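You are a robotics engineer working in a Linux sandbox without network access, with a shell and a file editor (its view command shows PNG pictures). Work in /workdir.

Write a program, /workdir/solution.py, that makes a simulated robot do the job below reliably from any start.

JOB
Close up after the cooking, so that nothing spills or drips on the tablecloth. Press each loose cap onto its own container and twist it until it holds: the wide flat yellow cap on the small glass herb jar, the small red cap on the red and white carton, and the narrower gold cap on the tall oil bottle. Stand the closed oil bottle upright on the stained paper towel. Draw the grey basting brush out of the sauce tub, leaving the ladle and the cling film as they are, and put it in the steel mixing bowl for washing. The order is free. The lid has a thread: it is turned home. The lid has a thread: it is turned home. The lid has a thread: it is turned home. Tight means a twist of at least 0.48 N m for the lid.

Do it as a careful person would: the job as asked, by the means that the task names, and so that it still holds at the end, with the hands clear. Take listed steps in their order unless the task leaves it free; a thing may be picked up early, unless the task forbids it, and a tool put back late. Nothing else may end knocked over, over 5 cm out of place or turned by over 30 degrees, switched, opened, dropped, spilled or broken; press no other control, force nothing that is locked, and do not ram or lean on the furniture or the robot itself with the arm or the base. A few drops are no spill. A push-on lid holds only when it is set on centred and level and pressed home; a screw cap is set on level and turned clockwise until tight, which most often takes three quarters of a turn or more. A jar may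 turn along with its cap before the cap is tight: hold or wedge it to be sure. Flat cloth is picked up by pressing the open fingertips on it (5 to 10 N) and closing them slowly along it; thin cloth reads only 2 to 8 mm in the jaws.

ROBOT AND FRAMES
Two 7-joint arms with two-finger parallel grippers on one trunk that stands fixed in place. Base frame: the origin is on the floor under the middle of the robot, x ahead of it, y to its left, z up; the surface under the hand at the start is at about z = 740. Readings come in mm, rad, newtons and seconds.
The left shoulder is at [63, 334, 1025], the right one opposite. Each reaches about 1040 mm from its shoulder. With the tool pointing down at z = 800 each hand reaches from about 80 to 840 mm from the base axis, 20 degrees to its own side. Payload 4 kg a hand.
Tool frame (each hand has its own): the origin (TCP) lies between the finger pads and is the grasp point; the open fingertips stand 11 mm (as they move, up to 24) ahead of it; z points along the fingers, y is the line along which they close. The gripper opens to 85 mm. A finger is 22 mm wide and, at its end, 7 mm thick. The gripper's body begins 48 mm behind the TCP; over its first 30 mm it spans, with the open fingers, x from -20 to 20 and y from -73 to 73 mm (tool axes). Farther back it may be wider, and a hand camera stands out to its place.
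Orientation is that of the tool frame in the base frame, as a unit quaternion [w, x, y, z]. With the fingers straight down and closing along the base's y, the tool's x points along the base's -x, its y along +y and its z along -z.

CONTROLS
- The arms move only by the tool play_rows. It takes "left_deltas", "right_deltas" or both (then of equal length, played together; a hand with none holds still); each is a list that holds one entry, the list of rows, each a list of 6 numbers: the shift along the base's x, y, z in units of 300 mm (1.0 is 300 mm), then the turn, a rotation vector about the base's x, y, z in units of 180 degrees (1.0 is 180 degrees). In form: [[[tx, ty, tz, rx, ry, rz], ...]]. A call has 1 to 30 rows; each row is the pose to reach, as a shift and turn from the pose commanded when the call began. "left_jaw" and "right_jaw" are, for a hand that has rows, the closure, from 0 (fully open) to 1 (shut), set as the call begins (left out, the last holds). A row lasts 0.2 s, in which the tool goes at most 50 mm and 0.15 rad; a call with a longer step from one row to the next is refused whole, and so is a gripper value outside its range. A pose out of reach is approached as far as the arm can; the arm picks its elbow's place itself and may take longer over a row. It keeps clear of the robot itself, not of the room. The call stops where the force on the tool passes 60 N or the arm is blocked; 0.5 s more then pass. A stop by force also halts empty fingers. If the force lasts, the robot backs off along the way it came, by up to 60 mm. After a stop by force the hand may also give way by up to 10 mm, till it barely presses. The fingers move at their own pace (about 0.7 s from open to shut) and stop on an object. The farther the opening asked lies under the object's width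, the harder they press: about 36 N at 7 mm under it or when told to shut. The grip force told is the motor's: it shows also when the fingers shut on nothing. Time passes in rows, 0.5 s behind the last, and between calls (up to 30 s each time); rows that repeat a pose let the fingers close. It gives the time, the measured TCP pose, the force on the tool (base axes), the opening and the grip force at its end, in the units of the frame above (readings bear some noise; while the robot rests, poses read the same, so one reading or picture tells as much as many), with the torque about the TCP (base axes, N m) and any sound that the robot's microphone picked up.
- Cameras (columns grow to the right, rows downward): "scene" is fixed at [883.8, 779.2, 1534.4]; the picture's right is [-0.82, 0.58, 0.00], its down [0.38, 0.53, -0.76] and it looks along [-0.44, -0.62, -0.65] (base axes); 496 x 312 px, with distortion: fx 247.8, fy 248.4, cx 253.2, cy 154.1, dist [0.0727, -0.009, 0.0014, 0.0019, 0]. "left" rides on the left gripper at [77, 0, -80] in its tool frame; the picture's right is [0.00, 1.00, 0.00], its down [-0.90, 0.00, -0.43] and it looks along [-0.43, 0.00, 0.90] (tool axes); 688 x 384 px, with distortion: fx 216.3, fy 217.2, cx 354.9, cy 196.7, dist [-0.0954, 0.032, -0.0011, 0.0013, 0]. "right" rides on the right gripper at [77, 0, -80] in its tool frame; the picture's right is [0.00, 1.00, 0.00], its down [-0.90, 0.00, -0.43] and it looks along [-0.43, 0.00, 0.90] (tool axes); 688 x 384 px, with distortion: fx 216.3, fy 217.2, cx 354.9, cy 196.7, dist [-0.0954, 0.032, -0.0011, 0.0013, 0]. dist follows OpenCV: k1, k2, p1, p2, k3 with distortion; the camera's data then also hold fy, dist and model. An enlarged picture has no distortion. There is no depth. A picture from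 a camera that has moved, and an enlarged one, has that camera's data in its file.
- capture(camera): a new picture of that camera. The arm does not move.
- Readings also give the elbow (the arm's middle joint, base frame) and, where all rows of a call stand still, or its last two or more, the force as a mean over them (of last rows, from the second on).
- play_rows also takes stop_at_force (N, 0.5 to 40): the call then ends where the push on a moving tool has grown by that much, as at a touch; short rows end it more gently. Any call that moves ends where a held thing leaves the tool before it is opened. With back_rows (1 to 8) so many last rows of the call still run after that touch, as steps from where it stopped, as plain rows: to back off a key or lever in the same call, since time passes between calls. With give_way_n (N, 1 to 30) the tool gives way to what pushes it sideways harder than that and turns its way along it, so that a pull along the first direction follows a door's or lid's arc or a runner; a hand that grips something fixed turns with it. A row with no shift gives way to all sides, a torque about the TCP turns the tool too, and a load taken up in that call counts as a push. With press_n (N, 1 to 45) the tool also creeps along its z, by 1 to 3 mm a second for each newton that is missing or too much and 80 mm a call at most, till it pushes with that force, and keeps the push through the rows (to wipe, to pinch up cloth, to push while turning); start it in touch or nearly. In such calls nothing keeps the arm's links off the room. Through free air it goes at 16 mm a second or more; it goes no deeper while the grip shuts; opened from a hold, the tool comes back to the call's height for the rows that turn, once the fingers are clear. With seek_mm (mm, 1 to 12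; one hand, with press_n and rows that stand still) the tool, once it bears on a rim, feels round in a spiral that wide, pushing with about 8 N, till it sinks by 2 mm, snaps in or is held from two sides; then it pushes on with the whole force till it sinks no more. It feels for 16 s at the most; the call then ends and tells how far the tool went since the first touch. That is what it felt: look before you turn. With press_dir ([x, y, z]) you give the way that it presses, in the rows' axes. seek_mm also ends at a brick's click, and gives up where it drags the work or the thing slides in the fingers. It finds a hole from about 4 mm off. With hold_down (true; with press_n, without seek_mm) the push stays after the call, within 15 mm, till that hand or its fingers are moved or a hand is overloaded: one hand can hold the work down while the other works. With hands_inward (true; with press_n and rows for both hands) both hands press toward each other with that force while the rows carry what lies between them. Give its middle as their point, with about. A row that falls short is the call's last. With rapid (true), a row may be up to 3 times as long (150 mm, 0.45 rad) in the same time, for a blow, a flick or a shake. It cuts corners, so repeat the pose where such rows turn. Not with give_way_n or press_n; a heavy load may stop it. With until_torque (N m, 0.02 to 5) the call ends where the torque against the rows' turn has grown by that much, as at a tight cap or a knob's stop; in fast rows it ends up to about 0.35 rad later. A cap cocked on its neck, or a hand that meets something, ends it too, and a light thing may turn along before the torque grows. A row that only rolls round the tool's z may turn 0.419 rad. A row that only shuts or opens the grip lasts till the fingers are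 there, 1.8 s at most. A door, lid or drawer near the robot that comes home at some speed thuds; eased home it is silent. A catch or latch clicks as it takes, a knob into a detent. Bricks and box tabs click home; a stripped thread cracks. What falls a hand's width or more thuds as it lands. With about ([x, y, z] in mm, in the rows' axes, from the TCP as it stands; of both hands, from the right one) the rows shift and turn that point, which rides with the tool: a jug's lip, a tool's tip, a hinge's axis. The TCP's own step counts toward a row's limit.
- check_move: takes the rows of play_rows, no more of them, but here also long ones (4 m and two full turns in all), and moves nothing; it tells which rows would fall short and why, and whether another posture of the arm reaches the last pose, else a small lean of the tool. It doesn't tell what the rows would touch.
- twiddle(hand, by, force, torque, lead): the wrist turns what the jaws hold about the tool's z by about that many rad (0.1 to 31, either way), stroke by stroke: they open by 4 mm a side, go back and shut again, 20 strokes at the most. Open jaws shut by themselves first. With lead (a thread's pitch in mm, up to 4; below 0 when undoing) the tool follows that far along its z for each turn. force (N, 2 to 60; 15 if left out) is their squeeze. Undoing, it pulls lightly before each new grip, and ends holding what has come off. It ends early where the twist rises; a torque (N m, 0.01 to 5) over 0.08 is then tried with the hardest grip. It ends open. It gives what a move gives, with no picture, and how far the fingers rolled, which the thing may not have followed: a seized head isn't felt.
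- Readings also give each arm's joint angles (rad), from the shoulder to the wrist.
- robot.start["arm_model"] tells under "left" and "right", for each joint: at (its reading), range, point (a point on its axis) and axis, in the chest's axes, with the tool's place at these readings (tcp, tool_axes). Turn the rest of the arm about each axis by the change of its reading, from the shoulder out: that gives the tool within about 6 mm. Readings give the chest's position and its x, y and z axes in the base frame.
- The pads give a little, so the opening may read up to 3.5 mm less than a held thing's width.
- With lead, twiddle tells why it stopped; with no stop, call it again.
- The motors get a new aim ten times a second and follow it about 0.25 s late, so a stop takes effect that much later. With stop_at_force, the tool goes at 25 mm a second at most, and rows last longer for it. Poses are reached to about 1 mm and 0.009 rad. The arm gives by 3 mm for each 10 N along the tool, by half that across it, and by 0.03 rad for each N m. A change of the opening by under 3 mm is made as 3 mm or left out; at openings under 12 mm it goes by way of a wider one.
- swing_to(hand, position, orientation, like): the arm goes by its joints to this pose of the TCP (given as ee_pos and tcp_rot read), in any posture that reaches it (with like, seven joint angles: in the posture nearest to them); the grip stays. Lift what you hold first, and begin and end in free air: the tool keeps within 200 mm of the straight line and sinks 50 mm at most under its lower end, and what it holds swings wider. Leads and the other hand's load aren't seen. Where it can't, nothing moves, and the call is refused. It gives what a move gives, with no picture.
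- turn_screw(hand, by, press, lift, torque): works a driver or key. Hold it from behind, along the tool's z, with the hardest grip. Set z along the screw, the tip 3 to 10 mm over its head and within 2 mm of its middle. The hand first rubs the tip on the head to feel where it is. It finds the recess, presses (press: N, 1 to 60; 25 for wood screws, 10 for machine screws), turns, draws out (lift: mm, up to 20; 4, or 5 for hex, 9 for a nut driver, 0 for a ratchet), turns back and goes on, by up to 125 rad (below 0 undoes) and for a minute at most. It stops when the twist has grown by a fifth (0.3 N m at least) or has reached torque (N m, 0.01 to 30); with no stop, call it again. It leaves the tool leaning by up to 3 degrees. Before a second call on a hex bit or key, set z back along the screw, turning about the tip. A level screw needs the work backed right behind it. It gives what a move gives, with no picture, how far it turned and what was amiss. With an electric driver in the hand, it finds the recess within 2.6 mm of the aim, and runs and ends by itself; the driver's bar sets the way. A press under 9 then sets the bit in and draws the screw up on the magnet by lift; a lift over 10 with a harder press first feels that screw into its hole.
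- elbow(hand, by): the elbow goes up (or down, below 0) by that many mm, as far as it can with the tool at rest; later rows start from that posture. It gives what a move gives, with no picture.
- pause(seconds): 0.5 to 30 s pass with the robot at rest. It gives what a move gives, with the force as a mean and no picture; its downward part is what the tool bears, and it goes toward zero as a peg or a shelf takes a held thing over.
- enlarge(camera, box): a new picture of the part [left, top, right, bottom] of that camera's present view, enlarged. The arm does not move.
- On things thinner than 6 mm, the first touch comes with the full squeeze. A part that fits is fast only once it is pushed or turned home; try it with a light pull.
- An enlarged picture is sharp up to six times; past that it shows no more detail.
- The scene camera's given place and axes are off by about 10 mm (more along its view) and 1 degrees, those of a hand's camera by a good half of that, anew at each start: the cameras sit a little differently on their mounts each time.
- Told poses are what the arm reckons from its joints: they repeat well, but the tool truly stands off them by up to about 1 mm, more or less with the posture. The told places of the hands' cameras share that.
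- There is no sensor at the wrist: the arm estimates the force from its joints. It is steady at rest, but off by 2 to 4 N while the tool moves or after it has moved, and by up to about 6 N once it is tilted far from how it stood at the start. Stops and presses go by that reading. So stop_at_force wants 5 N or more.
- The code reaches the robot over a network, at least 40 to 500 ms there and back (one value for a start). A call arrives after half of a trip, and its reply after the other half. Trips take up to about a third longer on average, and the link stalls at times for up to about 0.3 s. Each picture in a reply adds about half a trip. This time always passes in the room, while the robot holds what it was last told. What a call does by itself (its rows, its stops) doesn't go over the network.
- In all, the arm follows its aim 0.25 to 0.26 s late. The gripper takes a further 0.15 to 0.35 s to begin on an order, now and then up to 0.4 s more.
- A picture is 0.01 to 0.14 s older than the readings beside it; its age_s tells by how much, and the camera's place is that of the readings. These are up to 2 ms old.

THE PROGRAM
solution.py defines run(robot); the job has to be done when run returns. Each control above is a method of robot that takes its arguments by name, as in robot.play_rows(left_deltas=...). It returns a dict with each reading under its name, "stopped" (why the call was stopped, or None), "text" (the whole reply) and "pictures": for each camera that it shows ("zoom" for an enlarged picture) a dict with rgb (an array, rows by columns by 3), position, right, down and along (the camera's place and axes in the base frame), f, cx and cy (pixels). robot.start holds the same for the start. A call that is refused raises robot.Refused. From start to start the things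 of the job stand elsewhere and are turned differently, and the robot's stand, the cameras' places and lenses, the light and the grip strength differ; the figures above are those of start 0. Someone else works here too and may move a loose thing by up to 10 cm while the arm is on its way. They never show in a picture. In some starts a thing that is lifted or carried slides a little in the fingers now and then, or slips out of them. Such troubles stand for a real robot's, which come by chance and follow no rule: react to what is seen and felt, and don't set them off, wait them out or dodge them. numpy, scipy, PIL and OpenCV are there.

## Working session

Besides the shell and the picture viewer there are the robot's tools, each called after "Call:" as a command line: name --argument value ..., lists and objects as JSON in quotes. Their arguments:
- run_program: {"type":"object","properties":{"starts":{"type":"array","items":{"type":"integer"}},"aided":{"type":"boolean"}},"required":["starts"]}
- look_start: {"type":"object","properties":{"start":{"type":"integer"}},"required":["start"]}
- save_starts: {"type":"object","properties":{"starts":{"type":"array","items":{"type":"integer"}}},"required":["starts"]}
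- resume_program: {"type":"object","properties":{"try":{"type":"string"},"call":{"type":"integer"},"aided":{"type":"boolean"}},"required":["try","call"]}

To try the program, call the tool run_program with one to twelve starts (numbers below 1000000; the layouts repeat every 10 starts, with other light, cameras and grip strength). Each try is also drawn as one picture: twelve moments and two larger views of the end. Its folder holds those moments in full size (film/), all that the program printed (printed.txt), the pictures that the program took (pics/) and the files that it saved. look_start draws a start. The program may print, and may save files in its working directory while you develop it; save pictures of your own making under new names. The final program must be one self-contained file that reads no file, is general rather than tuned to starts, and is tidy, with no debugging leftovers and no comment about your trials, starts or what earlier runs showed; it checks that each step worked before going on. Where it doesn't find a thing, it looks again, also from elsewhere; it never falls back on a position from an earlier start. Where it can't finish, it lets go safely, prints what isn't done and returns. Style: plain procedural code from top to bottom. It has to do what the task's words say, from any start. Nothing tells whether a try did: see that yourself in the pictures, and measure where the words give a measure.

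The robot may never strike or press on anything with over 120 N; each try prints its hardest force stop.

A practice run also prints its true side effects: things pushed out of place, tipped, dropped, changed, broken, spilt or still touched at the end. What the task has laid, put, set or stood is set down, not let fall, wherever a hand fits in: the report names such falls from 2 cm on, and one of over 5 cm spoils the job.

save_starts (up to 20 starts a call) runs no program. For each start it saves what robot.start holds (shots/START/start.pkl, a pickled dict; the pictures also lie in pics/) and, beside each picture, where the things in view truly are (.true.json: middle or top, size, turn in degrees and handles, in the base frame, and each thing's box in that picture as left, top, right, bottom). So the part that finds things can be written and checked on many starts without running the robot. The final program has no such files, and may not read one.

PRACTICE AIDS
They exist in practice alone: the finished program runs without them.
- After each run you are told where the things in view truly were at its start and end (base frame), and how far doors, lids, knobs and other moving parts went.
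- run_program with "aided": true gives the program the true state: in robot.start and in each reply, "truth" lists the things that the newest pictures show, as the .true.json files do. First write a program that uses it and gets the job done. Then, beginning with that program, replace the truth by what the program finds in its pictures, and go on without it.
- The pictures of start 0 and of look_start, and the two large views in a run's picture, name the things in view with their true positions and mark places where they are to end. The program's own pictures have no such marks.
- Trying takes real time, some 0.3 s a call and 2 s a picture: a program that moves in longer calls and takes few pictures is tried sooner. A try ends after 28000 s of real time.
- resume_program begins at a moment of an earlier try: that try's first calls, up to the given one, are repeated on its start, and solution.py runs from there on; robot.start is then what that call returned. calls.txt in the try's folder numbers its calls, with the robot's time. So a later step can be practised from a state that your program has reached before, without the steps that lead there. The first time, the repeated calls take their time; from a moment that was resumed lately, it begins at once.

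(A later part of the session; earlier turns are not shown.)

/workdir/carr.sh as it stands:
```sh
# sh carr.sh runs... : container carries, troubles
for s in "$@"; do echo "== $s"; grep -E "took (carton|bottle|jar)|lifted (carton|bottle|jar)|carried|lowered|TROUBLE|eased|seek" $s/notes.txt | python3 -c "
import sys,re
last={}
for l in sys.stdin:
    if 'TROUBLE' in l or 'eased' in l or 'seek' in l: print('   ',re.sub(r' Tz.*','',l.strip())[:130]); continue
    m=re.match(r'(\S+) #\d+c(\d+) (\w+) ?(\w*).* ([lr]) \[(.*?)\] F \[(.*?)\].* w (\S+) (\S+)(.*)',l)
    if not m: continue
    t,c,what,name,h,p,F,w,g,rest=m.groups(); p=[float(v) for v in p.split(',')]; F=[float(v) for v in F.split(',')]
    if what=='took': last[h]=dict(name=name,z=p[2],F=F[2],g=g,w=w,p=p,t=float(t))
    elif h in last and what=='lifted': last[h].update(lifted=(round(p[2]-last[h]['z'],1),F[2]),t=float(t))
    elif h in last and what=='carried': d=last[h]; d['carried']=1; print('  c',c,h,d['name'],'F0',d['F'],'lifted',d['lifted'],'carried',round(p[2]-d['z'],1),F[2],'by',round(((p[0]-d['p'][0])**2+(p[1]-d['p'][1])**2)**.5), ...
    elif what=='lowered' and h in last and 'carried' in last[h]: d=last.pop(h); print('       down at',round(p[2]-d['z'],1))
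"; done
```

```bash
cd /workdir; sh carr.sh runs/027_start{64,71,76,79} | grep -v "not to be seen"; echo; grep -E -A12 "lifted bottle .* l " runs/027_start79/notes.txt | cut -c1-200 | head -16; echo; for s in 64 67 68; do echo == $s; grep -E -B4 -A1 "HEARD" runs/027_start$s/notes.txt | grep -vE "off None|TROUBLE"| cut -c1-150; done; echo; grep -E "twist|press|touch|eased" runs/027_start76/notes.txt | sed -E 's/stopped in row ([0-9]+).*/STOP \1/; s/^[0-9.]+ #[0-9]+//' | cut -c1-120 | sed -n '11,28p'
```

```text
== runs/027_start64
    236.5 #30c110 TROUBLE right hand: stopped in row 4 (right hand): the held thing left the tool; the commanded pose is now the measu
  c 273 r carton F0 -0.7 lifted (15.3, -6.0) carried 5.6 -3.7 by 139 in 12 s   
       down at -0.3
  c 366 r bottle F0 -0.5 lifted (15.5, -7.1) carried 7.1 -6.3 by 40 in 4 s   
       down at 0.2
    781.6 #76c404 press 13.6 {'seek_mm': 5} r [370.7, -273.4, 1041.3] F [-2.3, -2.7, 0.2]
  c 435 l bottle F0 0.2 lifted (15.3, -6.1) carried 15.0 -5.3 by 141 in 12 s  stopped in row 23 (
    846.9 #77c435 TROUBLE the bottle no longer hangs free in the fingers
  c 473 l bottle F0 -0.1 lifted (15.9, -8.0) carried 6.0 -6.0 by 420 in 35 s   
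       down at 1.1
  c 506 r carton F0 0.5 lifted (16.4, -4.2) carried 6.2 -3.6 by 138 in 12 s   
       down at 0.1
== runs/027_start71
  c 358 l bottle F0 1.3 lifted (41.3, 2.1) carried 41.3 2.1 by 1 in 0 s  stopped in row 4 (l
    665.0 #65c358 TROUBLE the bottle no longer hangs free in the fingers
  c 395 l bottle F0 -0.3 lifted (38.1, -7.2) carried 28.8 -5.8 by 550 in 50 s   
       down at 1.3
== runs/027_start76
  c 239 r carton F0 2.5 lifted (15.5, -2.6) carried 6.2 -2.9 by 221 in 19 s   
       down at -0.1
    613.6 #55c280 press 4.2 {'seek_mm': 5} r [275.0, 44.8, 895.1] F [-5.7, 7.8, 7.1]
    614.6 #55c281 eased r [274.6, 45.3, 895.0] F [-4.9, 6.4, 8.2]
    615.7 #55c282 eased r [274.3, 45.8, 894.9] F [-3.4, 5.1, 8.5]
    672.5 #55c308 eased r [274.3, 41.5, 894.6] F [-3.1, -1.3, 4.5]
  c 351 r bottle F0 2.6 lifted (16.1, -5.7) carried 7.3 -4.7 by 60 in 6 s   
       down at 0.0
  c 423 l bottle F0 4.1 lifted (15.8, -5.2) carried 5.8 -3.2 by 572 in 50 s   
       down at 0.9
  c 460 r carton F0 2.8 lifted (17.1, -1.8) carried 7.1 -1.1 by 220 in 19 s   
       down at 0.2
== runs/027_start79
  c 148 r jar F0 -0.9 lifted (16.2, -2.6) carried 7.0 -1.2 by 72 in 8 s   
       down at 0.1
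  c 384 l bottle F0 -1.0 lifted (36.7, -8.3) carried 41.8 -4.8 by 234 in 19 s  stopped in row 10 (
    813.3 #67c384 TROUBLE the bottle no longer hangs free in the fingers
  c 907 r jar F0 0.4 lifted (16.7, -1.7) carried 7.3 -1.3 by 73 in 6 s   
       down at 0.0

793.9 #67c382 lifted bottle 32 l [374.3, -309.4, 953.8] F [3.1, -4.0, -8.3] Tz -0.19 -0.48 w 61.6 38.0  
813.3 #67c384 carried bottle l [547.6, -151.4, 958.9] F [2.2, -6.0, -4.8] Tz -0.23 -0.46 w 61.6 38.4 stopped in row 10 (left hand): the force on the tool changed by as muc 
813.3 #67c384 TROUBLE the bottle no longer hangs free in the fingers
816.8 #67c386 HEARD call 386 ['heard: thud']
820.2 #67c388 go left [ 380.  290. 1180.] swing
831.6 #68c393 go left [ 400.  520. 1180.] glide
835.1 #68c394   off None [ 0.49 -0.01  0.48  0.01  0.01 -0.   -0.01]
837.6 #69c396 go right [ 320. -500. 1180.] glide
839.7 #69c397   off None [ 0.3  -0.01  0.22  0.    0.07 -0.01 -0.08]
839.7 #70c398 go right [ 320. -270. 1180.] glide
842.9 #70c399   off None [-0.58 -0.04 -0.32 -0.   -0.19  0.    0.26]
845.5 #71c401 go right [ 320.  -40. 1180.] glide
848.9 #71c402   off None [-0.59  0.04 -0.66 -0.02  0.06  0.02 -0.06]

== 64
218.8 #30c101 brush [389.34 272.85  -0.98] 8.5 [0.73, 0.53]
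222.3 #30c102 go right [403. 253. 897.] glide
235.1 #30c109 took brush r [402.8, 252.8, 767.2] F [1.1, -1.8, -0.5] Tz 0.11 0.05 w 10.4 41.3  
236.5 #30c110 HEARD call 110 ['stopped in row 4 (right hand): the held thing left the tool; the commanded pose is now the measured one']
== 67
208.6 #30c98 brush [440.1  220.54  -0.95] 8.5 [0.71, 0.51]
212.6 #30c99 go right [454. 201. 897.] glide
225.5 #30c106 took brush r [453.8, 201.4, 767.2] F [-0.1, -0.6, 2.1] Tz -0.07 -0.1 w 10.4 34.8  
227.2 #30c107 HEARD call 107 ['stopped in row 4 (right hand): the held thing left the tool; the commanded pose is now the measured one']
--
283.8 #38c133 brush [440.26 219.67   5.32] 7.0 [0.7, 0.51]
286.8 #38c134 go right [454. 200. 897.] glide
299.7 #38c141 took brush r [454.5, 199.8, 767.5] F [-1.3, 0.0, 1.7] Tz 0.07 -0.06 w 10.4 35.1  
302.8 #38c143 HEARD call 143 ['stopped in row 4 (right hand): the held thing left the tool; the commanded pose is now the measured one']
== 68
188.5 #30c101 took brush r [397.4, 257.5, 767.6] F [-1.2, 0.3, -0.2] Tz 0.18 -0.15 w 10.2 34.7  
191.5 #30c103 lifted brush r [397.6, 257.2, 896.4] F [-0.3, 0.4, 0.3] Tz 0.1 -0.15 w 10.2 34.7  
191.5 #30c103 go right [ 341. -414. 1050.] swing
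194.3 #30c104 HEARD call 104 ['heard: thud', 'stopped (right hand): the held thing left the tool; the commanded pose is now the measured one']

c198 twist 4.60 depth 12.1 felt 0.70 r [387.0, -91.4, 854.1] F [0.8, -0.1, 2.8] Tz 0.41 -0.94 w 39.3 43.9  
c199 twist 4.66 depth 12.1 felt 0.75 r [387.3, -91.0, 854.1] F [-0.1, 0.7, 3.3] Tz 0.49 -0.96 w 39.3 43.7  
c267 touch 0.0 r [271.8, 47.4, 899.3] F [0.7, -0.9, 2.8] Tz 0.15 0.14 w 26.7 43.6 STOP 5
c279 press 0.0 {} r [272.3, 48.3, 899.3] F [1.4, -2.4, 9.2] Tz -0.08 -0.08 w 26.7 44.3  
c280 press 4.2 {'seek_mm': 5} r [275.0, 44.8, 895.1] F [-5.7, 7.8, 7.1] Tz -0.26 -0.12 w 26.7 44.0  ['the right tool wen
c281 eased r [274.6, 45.3, 895.0] F [-4.9, 6.4, 8.2] Tz -0.28 -0.06 w 26.7 44.2  
c282 eased r [274.3, 45.8, 894.9] F [-3.4, 5.1, 8.5] Tz -0.28 -0.05 w 26.7 43.9  
c283 twist 1.35 depth 5.1 felt 0.05 r [274.2, 45.4, 894.2] F [-3.9, 3.0, 6.4] Tz -0.27 -0.23 w 26.7 44.1  
c288 twist 2.69 depth 5.1 felt 0.13 r [270.9, 43.3, 894.2] F [-8.6, -0.1, 3.8] Tz 0.06 -0.14 w 27.1 43.2  
c293 twist 4.04 depth 6.0 felt -0.10 r [269.9, 43.0, 893.3] F [-7.4, -1.6, 3.7] Tz -0.15 0.08 w 27.1 44.3  
c298 twist 5.39 depth 5.4 felt 0.01 r [270.6, 43.4, 893.9] F [-7.6, -0.5, 3.5] Tz -0.08 -0.16 w 26.7 44.2  
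c303 twist 6.73 depth 5.0 felt -0.07 r [270.4, 43.2, 894.3] F [-9.0, -1.9, 5.5] Tz -0.04 0.02 w 27.1 44.1  
c308 eased r [274.3, 41.5, 894.6] F [-3.1, -1.3, 4.5] Tz -0.23 -0.04 w 26.7 43.8  
c309 twist 7.54 depth 5.2 felt -0.15 r [271.2, 41.5, 894.1] F [0.8, 0.1, 1.4] Tz -0.39 -0.01 w 26.7 44.5 STOP 10
c310 twist 7.58 depth 5.3 felt 0.47 r [270.5, 41.7, 894.0] F [0.1, 0.3, 2.8] Tz 0.2 -0.66 w 26.7 44.0  
c311 twist 7.64 depth 5.3 felt 0.52 r [270.5, 41.6, 894.0] F [-0.4, 1.7, 2.5] Tz 0.39 -0.58 w 26.7 43.8  
c312 twist 7.70 depth 5.4 felt 0.51 r [270.2, 41.8, 893.9] F [-0.2, 1.4, 1.5] Tz 0.37 -0.58 w 26.7 43.8  
c313 twist 7.75 depth 5.4 felt 0.62 r [270.3, 42.0, 893.9] F [-1.8, 1.2, 1.2] Tz 0.42 -0.75 w 26.7 44.1  
```

View /workdir/runs/027_start79/film.png

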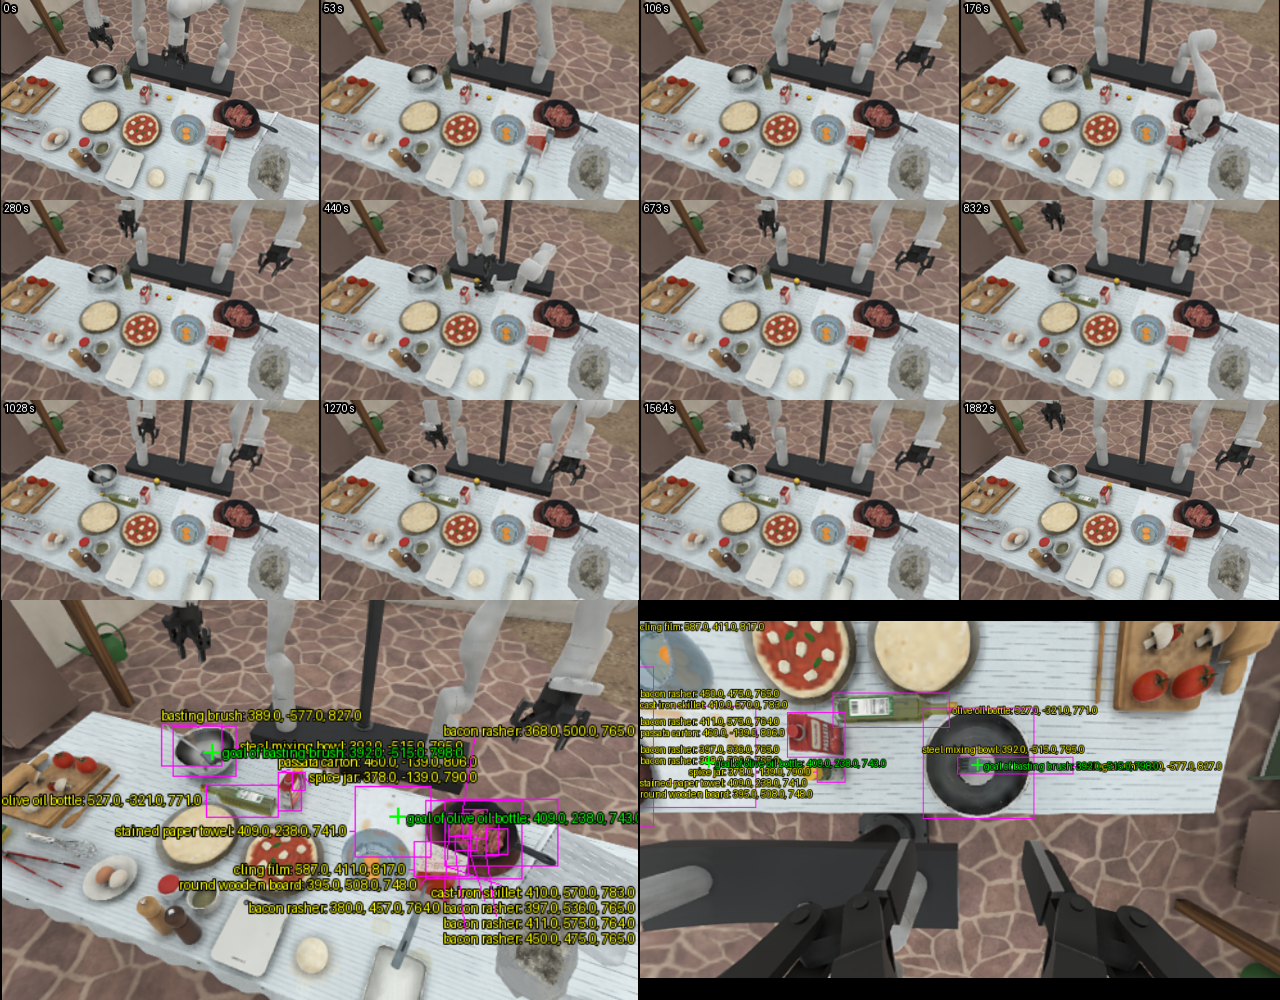

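```bash
cd /workdir && cat src/p1_model.py src/p2_plan.py
```

```text
"""Cap the herb jar, the carton and the oil bottle, stand the bottle on the paper towel and put
the basting brush in the steel bowl.

One hand holds a container from the side while the other sets its cap on and twists it. Things are
found with the hand cameras; every hold and path is checked against a sphere model of both arms.
Units are mm, rad, N and N m, in the base frame.
"""
from itertools import islice

import cv2
import numpy as np
from scipy.optimize import least_squares
from scipy.sparse import coo_matrix
from scipy.sparse.csgraph import dijkstra
from scipy.spatial.transform import Rotation

TABLE = 740.0
HANDS = ("left", "right")
OTHER = {"left": "right", "right": "left"}
UP = np.array([0.0, 0.0, 1.0])
DOWN = np.diag([-1.0, 1.0, -1.0])
OPEN = 85.0
NOTHING = np.zeros((0, 4))
CAMERA = np.array([77.0, 0.0, -80.0])
CAMERA_AXES = np.array([[0, 1, 0], [-0.903, 0, -0.429], [-0.429, 0, 0.903]])  # right, down, along

# Shapes as upright prisms: half length, half width, corner radius, height.
SHAPES = {
    "jar": [(22, 22, 22, 82), (20, 20, 20, 105)],
    "carton": [(38, 24, 0, 123), (16, 16, 16, 137)],
    "bottle": [(31, 31, 10, 200), (26, 26, 20, 220), (17, 17, 17, 293)],
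    "yellow cap": [(20, 20, 20, 18)],
    "red cap": [(14, 14, 14, 11)],
    "gold cap": [(17, 17, 17, 20)],
    "bowl": [(118, 118, 118, 112)],
    "brush": [(100, 25, 20, 175)],
}
CAPS = {"yellow cap": (39.0, 18.0), "red cap": (27.0, 11.0), "gold cap": (33.0, 20.0)}  # diameter, height
CAP_OF = {"jar": "yellow cap", "carton": "red cap", "bottle": "gold cap"}
TOP_HEIGHT = {"jar": 100.0, "carton": 133.0, "bottle": 288.0, "bowl": 110.0,
              "yellow cap": 18.0, "red cap": 11.0, "gold cap": 20.0}
CAP_DEPTH = {"jar": 12.0, "carton": 5.5, "bottle": 14.5}  # how far a cap goes down over the neck
HOLD_HEIGHTS = {"jar": (45, 35, 58), "carton": (70, 50, 90), "bottle": (176, 160, 140)}
# Grips from above: width across the jaws and height of the fingertips.
TOP_GRIPS = {"yellow cap": (39.0, 3.5), "red cap": (27.0, 2.5), "gold cap": (33.0, 3.5),
             "jar": (43.0, 58.0), "carton": (47.0, 92.0), "bottle": (27.0, 245.0)}
LOOKOUTS = {"left": [(400, 520, 1180), (380, 290, 1180)],
            "right": [(320, -500, 1180), (320, -270, 1180), (320, -40, 1180)]}
LOOKOUT_SHIFTS = ((0, 0, 0), (130, 115, 0), (-20, -115, -30))
GRIP_ROOM = 5.0    # clearance wanted round the hand that grips from above
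HOLD_ROOM = 9.0    # and round the two hands while a cap is twisted
LIFTS = (10, 32, 150)  # heights at which a container may be carried
BOB = (6, -3, 6)   # its rise and dip about that height, to feel whether it still hangs free
TIGHT = 0.75       # twist at which a cap is left
TIGHT_ENOUGH = 0.56  # twist that will do where the fingers slip before that
TRIES = 8

S = {}        # the robot, its last readings and what is known of its arms and cameras
THINGS = {}   # name -> [x, y, yaw] of what stands on the table
RANDOM = np.random.default_rng(0)


class Trouble(Exception):
    """A step did not work."""


# ---------------------------------------------------------------- geometry and arm model

def turned(axis, angle):
    return Rotation.from_rotvec(np.multiply.outer(angle, axis)).as_matrix()


def heading(angle):
    return np.array([np.cos(angle), np.sin(angle), 0.0])


def wrapped(angle, period=2 * np.pi):
    return (angle + period / 2) % period - period / 2


def at(xy, height):
    return np.array([xy[0], xy[1], TABLE + height])


def from_above(yaw, lean=0.0):
    """Fingers down, the camera on the side opposite to heading(yaw), leaning about the closing line."""
    return turned(UP, yaw) @ DOWN @ turned([0, 1, 0], lean)


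def yaw_of(rot):
    return np.arctan2(-rot[0, 1], rot[1, 1])


def from_side(azimuth, dip, camera_up):
    along = heading(azimuth) * np.cos(dip) - UP * np.sin(dip)
    closing = heading(azimuth + (-np.pi / 2 if camera_up else np.pi / 2))
    return np.stack([np.cross(closing, along), closing, along], axis=1)


def tip_length(opening):
    """How far the fingertips stand ahead of the TCP."""
    sine = 0.643 - (OPEN - opening) / 114.3
    return 11.0 + 57.15 * (np.sqrt(1 - sine ** 2) - 0.766)


def load_arms(start):
    chest = np.array(start["chest position"], float)
    for hand in HANDS:
        model = start["arm_model"][hand]
        axes = np.array(model["axis"], float)
        S[hand] = {"at": np.array(model["at"]), "range": np.array(model["range"]),
                   "points": model["point"] + chest, "axes": axes / np.linalg.norm(axes, axis=1)[:, None],
                   "tcp": model["tcp"] + chest, "tool": np.array(model["tool_axes"]).T,
                   "camera": np.zeros(6), "load": NOTHING, "grip": None}


def forward(hand, q):
    """TCP places, tool axes, joint places and joint axes for a batch of postures."""
    arm, q = S[hand], np.atleast_2d(q)
    rot, shift = np.tile(np.eye(3), (len(q), 1, 1)), np.zeros((len(q), 3))
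    points, axes = [], []
    for i in range(7):
        points.append(rot @ arm["points"][i] + shift)
        axes.append(rot @ arm["axes"][i])
        rot = rot @ turned(arm["axes"][i], q[:, i] - arm["at"][i])
        shift = points[-1] - rot @ arm["points"][i]
    return rot @ arm["tcp"] + shift, rot @ arm["tool"], np.stack(points, 1), np.stack(axes, 1)


def inverse(hand, pos, rot, seeds, steps=30):
    """Postures near the seeds that reach the pose, and which of them do."""
    q, limits = np.atleast_2d(np.array(seeds, float)), S[hand]["range"]
    for _ in range(steps):
        tcp, tool, points, axes = forward(hand, q)
        error = np.hstack([(pos - tcp) / 300, Rotation.from_matrix(rot @ tool.transpose(0, 2, 1)).as_rotvec()])
        if np.abs(error).max() < 1e-4:
            break
        jac = np.concatenate([np.cross(axes, tcp[:, None] - points) / 300, axes], 2)
        step = (jac @ np.linalg.solve(jac.transpose(0, 2, 1) @ jac + 1e-3 * np.eye(6), error[..., None]))[..., 0]
        step *= np.minimum(1, 0.5 / (np.abs(step).max(1, keepdims=True) + 1e-9))
        q = np.clip(q + step, limits[:, 0] + 0.1, limits[:, 1] - 0.1)
    return q, np.abs(error).max(1) < 2e-3


def postures(hand, pos, rot):
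    """Elbow-up postures that reach the pose, those farthest from the joints' ends first."""
    arm = S[hand]
    wrist = pos - 310 * rot[:, 2] - arm["points"][1]
    if not 260 < np.linalg.norm(wrist) < 722:
        return np.zeros((0, 7))
    first = arm["axes"][0][2] * np.arctan2(wrist[1], wrist[0])
    seeds = [[first + swivel, 0.6, -swivel, 1.5, roll, bend, last] for swivel in (0, -0.7, 0.7)
             for roll, bend in ((0, 1.2), (1.4, 1), (-1.4, 1), (1.4, -1), (-1.4, -1), (0, -1)) for last in (-1.6, 1.6)]
    q, good = inverse(hand, pos, rot, seeds)
    q = q[good]
    spread = (q - arm["range"].mean(1)) / (np.ptp(arm["range"], axis=1) / 2)
    cost = (spread[:, :6] ** 4).sum(1) + 0.3 * spread[:, 6] ** 8 + 0.4 * q[:, 2] ** 2 + 0.05 * q[:, 4] ** 2
    return q[np.argsort(cost)]


# ---------------------------------------------------------------- clearances

def hand_spheres(opening):
    """Rows of x, y, z, radius in the tool frame; the first FINGER_SPHERES rows are the fingers."""
    tip, half = tip_length(opening), opening / 2
    knuckle = 61 - (OPEN - opening) / 7
    rows = [(x, side * (half + 6), tip - back, 6.5) for side in (-1, 1) for x in (-5.5, 5.5) for back in (6.5, 18, 31)]
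    rows += [(x, side * ((half + 17) * (1 - f) + knuckle * f), (tip - 49) * (1 - f) - 80 * f, 13)
             for side in (-1, 1) for x in (-8, 8) for f in (0, 0.5, 1)]
    rows += [(0, y, -67, 20) for y in (-15, 15)] + [(0, y, -88, 21) for y in (-28, 28)]
    rows += [(x, y, -112, 17) for x, y in ((22, 0), (-22, 0), (16, 16), (16, -16), (-16, 16), (-16, -16))]
    rows += [(85, 0, -100, 21), (55, 0, -115, 14), (-43, 0, -97, 17), (-43, 0, -112, 17)]
    rows += [(60, y, -154, 23) for y in (-27, 0, 27)]
    rows += [(0, 0, z, r) for z, r in ((-128, 40), (-160, 40), (-195, 39), (-230, 40), (-270, 46), (-310, 58))]
    return np.array(rows, float)


FINGER_SPHERES = 24


def placed(spheres, pos, rot):
    """Tool-frame spheres at a batch of poses."""
    pos, rot = np.reshape(pos, (-1, 3)), np.reshape(rot, (-1, 3, 3))
    centres = pos[:, None] + spheres[:, :3] @ rot.transpose(0, 2, 1)
    return np.concatenate([centres, np.broadcast_to(spheres[:, 3:], centres.shape[:2] + (1,))], 2)


def hand_and_load(hand, opening):
    return np.vstack([hand_spheres(opening), S[hand]["load"]])


def arm_spheres(hand, q, opening):
    """Spheres of the hand, its load, the forearm, the upper arm and the arm's foot."""
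    tcp, tool, points, _ = forward(hand, q)
    parts = [placed(hand_and_load(hand, opening), tcp, tool)]
    for a, b, count, radius in ((5, 3, 7, 50), (3, 1, 8, 58), (1, 0, 2, 58)):
        f = np.linspace(1, 0, count, endpoint=False)[:, None]
        centres = points[:, None, a] * (1 - f) + points[:, None, b] * f
        parts.append(np.concatenate([centres, np.full(centres.shape[:2] + (1,), radius)], 2))
    return np.concatenate(parts, 1)


def prisms(names):
    return [tuple(THINGS[name]) + shape for name in names if name in THINGS for shape in SHAPES.get(name, ())]


def body_spheres(name):
    """Spheres that fill a container standing at the origin."""
    if name == "carton":
        return np.array([(x, y, z, 16) for x in (-24, 0, 24) for y in (-10, 10) for z in (16, 40, 64, 88, 112)], float)
    if name == "jar":
        return np.array([(0, 0, z, 23) for z in (14, 30, 50, 70, 85)], float)
    body = [(x, y, z, 21) for x in (-12, 12) for y in (-12, 12) for z in range(18, 200, 28)]
    return np.array(body + [(0, 0, z, 19) for z in (215, 240, 260, 278)], float)


def surroundings():
    """The mast, the arms' feet and the dishes that stand beyond the bare strip of the table."""
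    x, y = S["edge"] + 143, S["middle"] + 238
    anything = [(x + 350, 0, 0, 500, 1000, 0, 300)] * S["wary"]
    return anything + [
            (-40, 0, 0, 55, 45, 40, 900), (60, 330, 0, 48, 48, 48, 160), (60, -330, 0, 48, 48, 48, 160),
            (x + 620, y - 1000, 0, 490, 1000, 0, 20), (x + 615, y + 375, 0, 500, 500, 0, 150),
            (x + 380, y + 600, 0, 500, 500, 0, 110), (x + 900, 0, 0, 450, 2000, 0, 260),
            (x + 650, y - 1300, 0, 500, 500, 0, 130)]


def gap_to_prisms(spheres, shapes):
    """Least distance between the spheres of each pose and the prisms."""
    gap = np.full(len(spheres), 1e3)
    for x, y, yaw, long, wide, corner, height in shapes:
        dx, dy = spheres[..., 0] - x, spheres[..., 1] - y
        u = np.abs(dx * np.cos(yaw) + dy * np.sin(yaw)) - long + corner
        v = np.abs(dy * np.cos(yaw) - dx * np.sin(yaw)) - wide + corner
        flat = np.hypot(np.maximum(u, 0), np.maximum(v, 0)) + np.minimum(np.maximum(u, v), 0) - corner
        above = spheres[..., 2] - TABLE - height
        distance = np.where((flat > 0) & (above > 0), np.hypot(flat, above), np.maximum(flat, above))
        gap = np.minimum(gap, (distance - spheres[..., 3]).min(1))
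    return gap


def gap_to_room(spheres, without=(), table=True):
    gap = gap_to_prisms(spheres, prisms(name for name in THINGS if name not in without) + surroundings())
    return np.minimum(gap, (spheres[..., 2] - spheres[..., 3]).min(1) - TABLE) if table else gap


def gap_to_bowl(spheres):
    """Least distance between any of the spheres and the bowl's wall."""
    offsets = spheres[..., :3] - at(THINGS["bowl"], TOP_HEIGHT["bowl"])
    out, up = np.hypot(offsets[..., 0], offsets[..., 1]), offsets[..., 2]
    return (np.where(up < 0, np.abs(np.hypot(out, up) - 110), np.hypot(out - 112, up)) - spheres[..., 3]).min()


def gap_between(spheres, others):
    """Least distance between the spheres of each pose and one set of other spheres."""
    a, b = spheres[..., :3], others[:, :3]
    squared = (a ** 2).sum(-1)[..., None] + (b ** 2).sum(-1) - 2 * a @ b.T
    return (np.sqrt(np.maximum(squared, 0)) - spheres[..., 3:] - others[:, 3]).min((1, 2))


def arm_gap(hand, q, opening, others=None, without=(), table=True):
    """Clearance of postures from the room, from the arm's own shoulder and from the other arm."""
    spheres = arm_spheres(hand, q, opening)
    gap = gap_to_room(spheres[:, :-2], without, table)
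    gap = np.minimum(gap, gap_between(spheres[:, :-17], spheres[0, -2:]))
    return gap if others is None else np.minimum(gap, gap_between(spheres, others))


# ---------------------------------------------------------------- planning

def joint_line(a, b):
    return np.linspace(a, b, int(np.abs(b - a).max() / 0.04) + 2)


def plan_path(hand, start, goal, opening, others):
    """Postures to pass through from start to goal, keeping well clear except near the two ends."""
    ends = arm_gap(hand, [start, goal], opening, others)

    def free(a, b):
        line = joint_line(a, b)
        need = np.minimum(30, np.minimum(ends[0] - 3 + 25 * np.abs(line - start).max(1),
                                         ends[1] - 3 + 25 * np.abs(line - goal).max(1)))
        return all(np.all(arm_gap(hand, line[part], opening, others) > need[part])
                   for part in (slice(None, None, 5), slice(None)))

    limits = S[hand]["range"] + [0.1, -0.1]
    trees = [[[start]], [[goal]]]
    if free(start, goal):
        return [goal]
    for tree, end in zip(trees, (start, goal)):
        pos, rot = (part[0] for part in forward(hand, end)[:2])
        for back, rise in ((0, 70), (70, 0), (50, 50), (130, 30), (110, 110)):
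            via, good = inverse(hand, pos - back * rot[:, 2] + rise * UP, rot, end)
            if good[0] and free(end, via[0]):
                tree.append([end, via[0]])
    for attempt in range(800):
        mine, theirs = trees[attempt % 2], trees[1 - attempt % 2]
        branch = mine[RANDOM.integers(len(mine))]
        via = branch[-1] + RANDOM.uniform(0, 0.6) * (theirs[0][0] - branch[-1]) + RANDOM.normal(0, RANDOM.uniform(0.1, 0.45), 7)
        via = np.clip(via, limits[:, 0], limits[:, 1])
        if not free(branch[-1], via):
            continue
        mine.append(branch + [via])
        for far in sorted(theirs, key=lambda b: np.abs(b[-1] - via).sum())[:2]:
            if free(via, far[-1]):
                path = (mine[-1] + far[::-1])[::1 - 2 * (attempt % 2)]
                short = [0]
                while short[-1] < len(path) - 1:
                    short.append(next(j for j in range(len(path) - 1, short[-1], -1)
                                      if j == short[-1] + 1 or free(path[short[-1]], path[j])))
                return [path[j] for j in short[1:]]
    return None


def follow(hand, q, points, rots):
    """Postures that take the tool from q through the poses in straight lines, or None."""
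    line = [q]
    for point, rot in zip(points, np.broadcast_to(rots, (len(points), 3, 3))):
        q, good = inverse(hand, point, rot, q)
        if not good[0] or np.abs(q[0] - line[-1]).max() > 0.8:
            return None
        line.append(q[0])
    return np.array(line)


def plan_glide(hand, goal, goal_rot, goal_q, opening, others):
    """Tool poses up, across and down to the goal, no higher than needed, or None."""
    q = joints(hand)
    start, rot = pose(hand)
    tilt = Rotation.align_vectors([goal_rot[:, 2]], [rot[:, 2]])[0].as_rotvec()
    roll = Rotation.from_matrix((turned(tilt, 1.0) @ rot).T @ goal_rot).as_rotvec()[2]
    wanted = (goal_q[6] - q[6]) * np.sign(forward(hand, q)[3][0, 6] @ rot[:, 2])
    roll = wanted + wrapped(roll - wanted)
    ends = arm_gap(hand, [q, goal_q], opening, others)
    aside = np.cross(UP, goal - start) / (np.linalg.norm((goal - start)[:2]) + 1e-6)
    top = max(start[2], goal[2])
    routes = [[start, start, (start + goal) / 2, goal, goal]]
    for rise, swerve in ((0, 0), (0, 90), (0, -90), (60, 0), (60, 120), (60, -120), (130, 0), (200, 0), (280, 0)):
        a, b = np.r_[start[:2], top + rise], np.r_[goal[:2], top + rise]
        routes.append([start, a, (a + b) / 2 + swerve * aside, b, goal])
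    for corners in routes:
        points, shares = [], []
        for a, b, begun, done in zip(corners, corners[1:], (0, 0, 0.5, 1), (0, 0.5, 1, 1)):
            count = int(np.ceil(max(np.linalg.norm(b - a) / 38, (done - begun) * np.hypot(roll, np.linalg.norm(tilt)) / 0.125)))
            points += list(np.linspace(a, b, count + 1)[1:])
            shares += list(np.linspace(begun, done, count + 1)[1:])
        points, shares = np.array(points + [goal]), np.array(shares + [1.0])
        rots = turned(tilt, shares) @ rot @ turned(UP, roll * shares)
        need = np.minimum(25, np.minimum(ends[0] - 3 + np.linalg.norm(points - start, axis=1) / 12,
                                         ends[1] - 3 + np.linalg.norm(points - goal, axis=1) / 12))
        if np.any(gap_to_room(placed(hand_and_load(hand, opening), points, rots)) < need):
            continue
        way = follow(hand, q, points, rots)
        if way is not None and np.abs(way[:, 6]).max() < 2.85 and np.abs(way[-1] - goal_q).max() < 1.2 \
                and np.all(arm_gap(hand, way[1:], opening, others) > need):
            return points, rots
    return None


def top_grips(name, need):
    """Grips from straight above by the right hand that have that much room, the best first."""
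    width, tips = TOP_GRIPS[name]
    yaws = THINGS[name][2] + np.array([0, np.pi]) if name == "carton" else np.radians(np.arange(0, 360, 10))
    line = at(THINGS[name], tips + tip_length(width)) + np.linspace(0, 120, 7)[:, None] * UP
    rots = from_above(yaws)
    spheres = placed(hand_spheres(width + 18), np.tile(line, (len(yaws), 1)), np.repeat(rots, 7, 0))
    gaps = gap_to_room(spheres, (name,), table=False).reshape(-1, 7).min(1)
    for k in np.argsort(-np.minimum(gaps, 25) + 2 * np.cos(yaws)):
        for q in postures("right", line[0], rots[k])[:3] if gaps[k] >= need else ():
            way = follow("right", q, line[2::2], rots[k])
            if way is not None and np.abs(way[:, 6]).max() < 2.8 and \
                    arm_gap("right", way, width + 18, without=(name,), table=False).min() >= need - 1:
                yield {"pos": line[0], "before": line[-1], "rot": rots[k], "yaw": yaws[k], "q": way[-1],
                       "q there": q, "width": width, "opening": width + 18}
                break


def plan_top_grip(name, need):
    return next(top_grips(name, need), None)


def twist_sweep(name):
    """The right arm's postures over the container, round the last joint clockwise, and their spheres."""
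    diameter = CAPS[CAP_OF[name]][0]
    pos = at(THINGS[name], TOP_HEIGHT[name] - 12 + tip_length(diameter))
    for q in postures("right", pos, from_above(np.pi))[:1]:
        sweep = np.tile(q, (37, 1))
        sweep[:, 6] = np.linspace(-2.7, 2.7, 37) * -S["right"]["axes"][0][2]
        spheres = arm_spheres("right", sweep, diameter + 12)
        return sweep, spheres[:, :-17], gap_to_room(spheres[:, :-2], (name, CAP_OF[name]))
    return None


def plan_twist(sweep, holding, coming, least):
    """The best free stroke of that sweep beside the holding hand, and where in it to let that hand come, or None."""
    q, spheres, gaps = sweep
    gaps, passing, best = np.minimum(gaps, gap_between(spheres, holding)), gap_between(spheres, coming), None
    for need in (least + 12, least + 8, least + 4, least):
        for first, end in np.flatnonzero(np.diff(np.r_[0, gaps > need, 0])).reshape(-1, 2):
            steps = min(end - first - 1, 16)
            first += (end - first - 1 - steps) // 2
            wait = first + np.argmax(np.minimum(passing[first:first + steps + 1], 20))
            score = min(steps, 12) * 1.5 + need - least
            if steps >= 6 and passing[wait] > least and (best is None or score > best["score"]):
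                best = {"q": q[wait], "yaw": yaw_of(forward("right", q[wait])[1][0]), "stroke": 0.15 * steps,
                        "used": 0.15 * (wait - first), "score": score}
    return best


def side_grips(name, need):
    """Grips from the left side that the hand alone has room for, the best first."""
    yaw, cap = THINGS[name][2], CAP_OF[name]
    if name == "jar":
        sides = [(azimuth, 43.0) for azimuth in np.radians(np.arange(-150, -15, 15))]
    else:
        widths = (47.0, 75.0) if name == "carton" else (62.0, 62.0)
        sides = [(yaw + k * np.pi / 2, widths[k % 2]) for k in range(4) if np.sin(yaw + k * np.pi / 2) < -0.3]
    grips = []
    for azimuth, width in sides:
        opening = min(OPEN, width + 26)
        kinds = [(rank, height, dip, up, back, rise) for rank, height in enumerate(HOLD_HEIGHTS[name])
                 for dip in (0.1, 0.3, 0.5) for up in (True, False) for back, rise in ((80, 25), (60, 70), (25, 110))]
        rots = np.array([from_side(azimuth, dip, up) for _, _, dip, up, _, _ in kinds])
        lines = np.array([at(THINGS[name], height) - rot[:, 2] * (tip_length(width) - 15)
                          + np.linspace(0, 1, 6)[:, None] * (UP * rise - heading(azimuth) * back)
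                          for (_, height, _, _, back, rise), rot in zip(kinds, rots)])
        spheres = placed(hand_spheres(opening), lines, np.repeat(rots, 6, 0))
        gaps = np.minimum(gap_to_room(spheres, (name, cap)), gap_to_prisms(spheres[:, FINGER_SPHERES:], prisms([name])) + 6)
        gaps = np.minimum(gaps.reshape(-1, 6).min(1), gap_to_prisms(spheres[5::6], prisms([name])) + 6)
        gaps = np.minimum(gaps, gap_to_room(placed(hand_spheres(width), lines[:, 0], rots), (name, cap)))
        for (rank, _, dip, up, _, rise), rot, line, gap in zip(kinds, rots, lines, gaps):
            if gap >= need:
                merit = min(gap, 22) - 10 * abs(dip - (0.3 if name == "bottle" else 0)) - rise / 30 - 1.5 * rank - 3 * (not up) - 9 * np.sin(azimuth) \
                    - (6 if width > 70 else 0)
                grips.append((merit, line, rot, width, opening))
    return sorted(grips, key=lambda grip: -grip[0])


def plan_hold(name, need):
    """A side grip by the left hand that leaves the right hand room to twist the cap, or None."""
    grips, without = side_grips(name, need), (name, CAP_OF[name])
    sweep = twist_sweep(name) if grips else None
    if sweep is None:
        return None
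    pairs = []
    for grip in grips[:150]:
        _, line, rot, width, opening = grip
        twist = plan_twist(sweep, placed(hand_spheres(width), line[0], rot)[0],
                           np.vstack(placed(hand_spheres(opening), line[[0, 2, 5]], [rot] * 3)), need)
        if twist is not None:
            pairs.append((grip[0] + twist["score"],) + grip[1:])
    tried = []
    for score, line, rot, width, opening in sorted(pairs, key=lambda pair: -pair[0]):
        if len(tried) > 14 or sum(rot.tobytes() == key for key in tried) > 1:
            continue
        tried.append(rot.tobytes())
        for q in postures("left", line[0], rot)[:5]:
            way = follow("left", q, line[1:], rot)
            if way is None or arm_gap("left", way, opening, without=without).min() < need - 1 \
                    or gap_to_room(arm_spheres("left", way, opening)[:, -17:-2]).min() < 25:
                continue
            twist = plan_twist(sweep, arm_spheres("left", q, width)[0],
                               np.vstack(arm_spheres("left", way[[0, 2, 5]], opening)), need)
            if twist is not None:
                return {"pos": line[0], "before": line[-1], "rot": rot, "q": way[-1], "width": width,
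                        "opening": opening, "twist": twist, "score": score}
    return None


def cheapest_way(costs, first, last):
    """The cells of the cheapest way through a grid, or None."""
    cells = np.arange(costs.size).reshape(costs.shape)
    pairs = [(cells[:-1], cells[1:], 1), (cells[:, :-1], cells[:, 1:], 1),
             (cells[:-1, :-1], cells[1:, 1:], 1.41), (cells[:-1, 1:], cells[1:, :-1], 1.41)]
    a, b, length = (np.concatenate([np.broadcast_to(pair[k], pair[0].shape).ravel() for pair in pairs]) for k in range(3))
    graph = coo_matrix((length * (costs.flat[a] + costs.flat[b]), (a, b)), (costs.size, costs.size))
    totals, previous = dijkstra(graph.tocsr(), directed=False, indices=last, return_predecessors=True)
    way = [first]
    while way[-1] != last and totals[first] < 1e5:
        way.append(previous[way[-1]])
    return way if way[-1] == last else None


def plan_carry(hand, q, name, width, goal, spins, lifts):
    """Tool poses that carry a gripped container upright to the goal, over the table and as low as can be."""
    tcp, tool = (part[0] for part in forward(hand, q)[:2])
    start, end = at(THINGS[name], 0), at(goal, 0)
    xs = np.arange(min(start[0], end[0], S["edge"] + 40) - 5, S["edge"] + 440, 10)
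    ys = np.arange(min(start[1], end[1]) - 100, max(start[1], end[1]) + 100, 10)
    feet = np.array([at((x, y), 0) for x in xs for y in ys])
    first, last = (np.linalg.norm(feet - point, axis=1).argmin() for point in (start, end))
    feet[last], feet[first] = end, start
    gone, to_go = np.linalg.norm(feet - start, axis=1), np.linalg.norm(feet - end, axis=1)
    for lift in lifts:
        for spin in spins:
            spun = turned(UP, spin * (gone + 1e-6) / (gone + to_go + 1e-6))
            tcps, tools = feet + lift * UP + spun @ (tcp - start), spun @ tool
            spheres = np.concatenate([placed(body_spheres(name), feet + lift * UP, spun @ turned(UP, THINGS[name][2])),
                                      placed(hand_spheres(width), tcps, tools)], 1)
            gaps = gap_to_room(spheres, (name,), table=False)
            reach = np.linalg.norm(tcps - 310 * tools[:, :, 2] - S[hand]["points"][1], axis=1)
            need = np.minimum(9, np.minimum(gaps[first] - 2.5 + gone / 15, gaps[last] - 2.5 + to_go / 15))
            costs = 1 + np.maximum(35 - gaps, 0) ** 2 / 150 + 1e6 * ((gaps < need) | (reach < 255) | (reach > 726))
            cells = cheapest_way(costs.reshape(len(xs), len(ys)), first, last) if gaps[last] > 2 else None
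            if cells is None:
                continue
            cells = cells[:-1:2] + [last] * (1 + (first == last))
            way = follow(hand, q, tcps[cells], tools[cells])
            if way is not None and gap_to_room(arm_spheres(hand, way, width)[:, -17:-2], (name,)).min() > 15:
                return {"tcps": tcps[cells], "tools": tools[cells], "way": way, "lift": lift, "spin": spin}
    return None


def free_places(name):
    """Places and turns for a container on bare table, near and roomy ones first."""
    x, y, yaw = THINGS[name]
    others = [n for n in THINGS if n != name]
    shifts = np.array([(dx, dy) for dx in range(-200, 201, 20) for dy in range(-240, 461, 20)], float)
    shifts = shifts[x + shifts[:, 0] >= min(x, S["edge"] + 43)]
    feet, places = np.c_[shifts + (x, y), np.full(len(shifts), TABLE)], []
    for spin in [0] + ([wrapped(np.radians(80) - yaw, np.pi)] if name == "carton" else []):
        body = placed(body_spheres(name), feet, np.tile(turned(UP, yaw + spin), (len(feet), 1, 1)))
        gaps = gap_to_prisms(body, prisms(others) + surroundings())
        costs = np.hypot(*shifts.T) + 15 * abs(spin)
        for other in others:
            if other in CAP_OF or other in CAPS:
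                costs += 1.2 * np.maximum((110 if other in CAP_OF else 85) - gap_to_prisms(body, prisms([other])), 0)
        kept = []
        for k in np.argsort(costs):
            if gaps[k] > 16 and all(np.hypot(*(shifts[k] - shifts[j])) > 15 + len(kept) * 1.5 for j in kept):
                kept.append(k)
        places += [(costs[k], [feet[k, 0], feet[k, 1], yaw + spin]) for k in kept if np.any(shifts[k]) or abs(spin) > 0.2]
    return sorted(places)


def plan_shift(name, place, need, lifts):
    """A grip from above with which the right hand can carry a container to the place, or None."""
    spin = wrapped(place[2] - THINGS[name][2]) if name == "carton" else 0.0
    for grip in islice(top_grips(name, need), 0, 9, 1 if name == "carton" else 3):
        route = plan_carry("right", grip["q there"], name, grip["width"], place, [spin], lifts)
        if route is not None and np.abs(route["way"][:, 6]).max() < 2.6:
            return dict(grip, spin=spin)
    return None


def plan_room(name):
    """Which container to move where so that this one and its cap can be worked on: name and place, or None."""
    cap = CAP_OF[name]
    cap_is_free = cap not in THINGS or plan_top_grip(cap, GRIP_ROOM) is not None
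    spot = np.array([[list(at(THINGS[name if cap_is_free else cap], 10)) + [0]]])
    near = {mover: gap_to_prisms(spot, prisms([mover]))[0] for mover in CAP_OF if mover in THINGS}
    movers = [mover for mover in near if near[mover] < 250 and plan_top_grip(mover, GRIP_ROOM)]
    moves = sorted((cost + 0.5 * max(near[mover], 0), mover, place) for mover in movers
                   for cost, place in free_places(mover))
    partial = []
    for cost, mover, place in moves[:70]:
        home, THINGS[mover] = THINGS[mover], place
        frees_cap = cap not in THINGS or plan_top_grip(cap, GRIP_ROOM + 2) is not None
        solves = frees_cap and plan_hold(name, HOLD_ROOM + 2) is not None
        gain = min(gap_to_prisms(spot, prisms([mover]))[0], 120) - near[mover]
        THINGS[mover] = home
        if solves and plan_shift(mover, place, GRIP_ROOM, LIFTS[:2]):
            return mover, place
        if solves or (gain > 30 and not (cap_is_free and mover == name)):
            partial.append((cost - 300 * frees_cap - 3 * gain, mover, place))
    for lifts in (LIFTS[:2], LIFTS[2:]):
        for _, mover, place in sorted(partial)[:8]:
            if plan_shift(mover, place, GRIP_ROOM, lifts):
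                return mover, place
    return None
```

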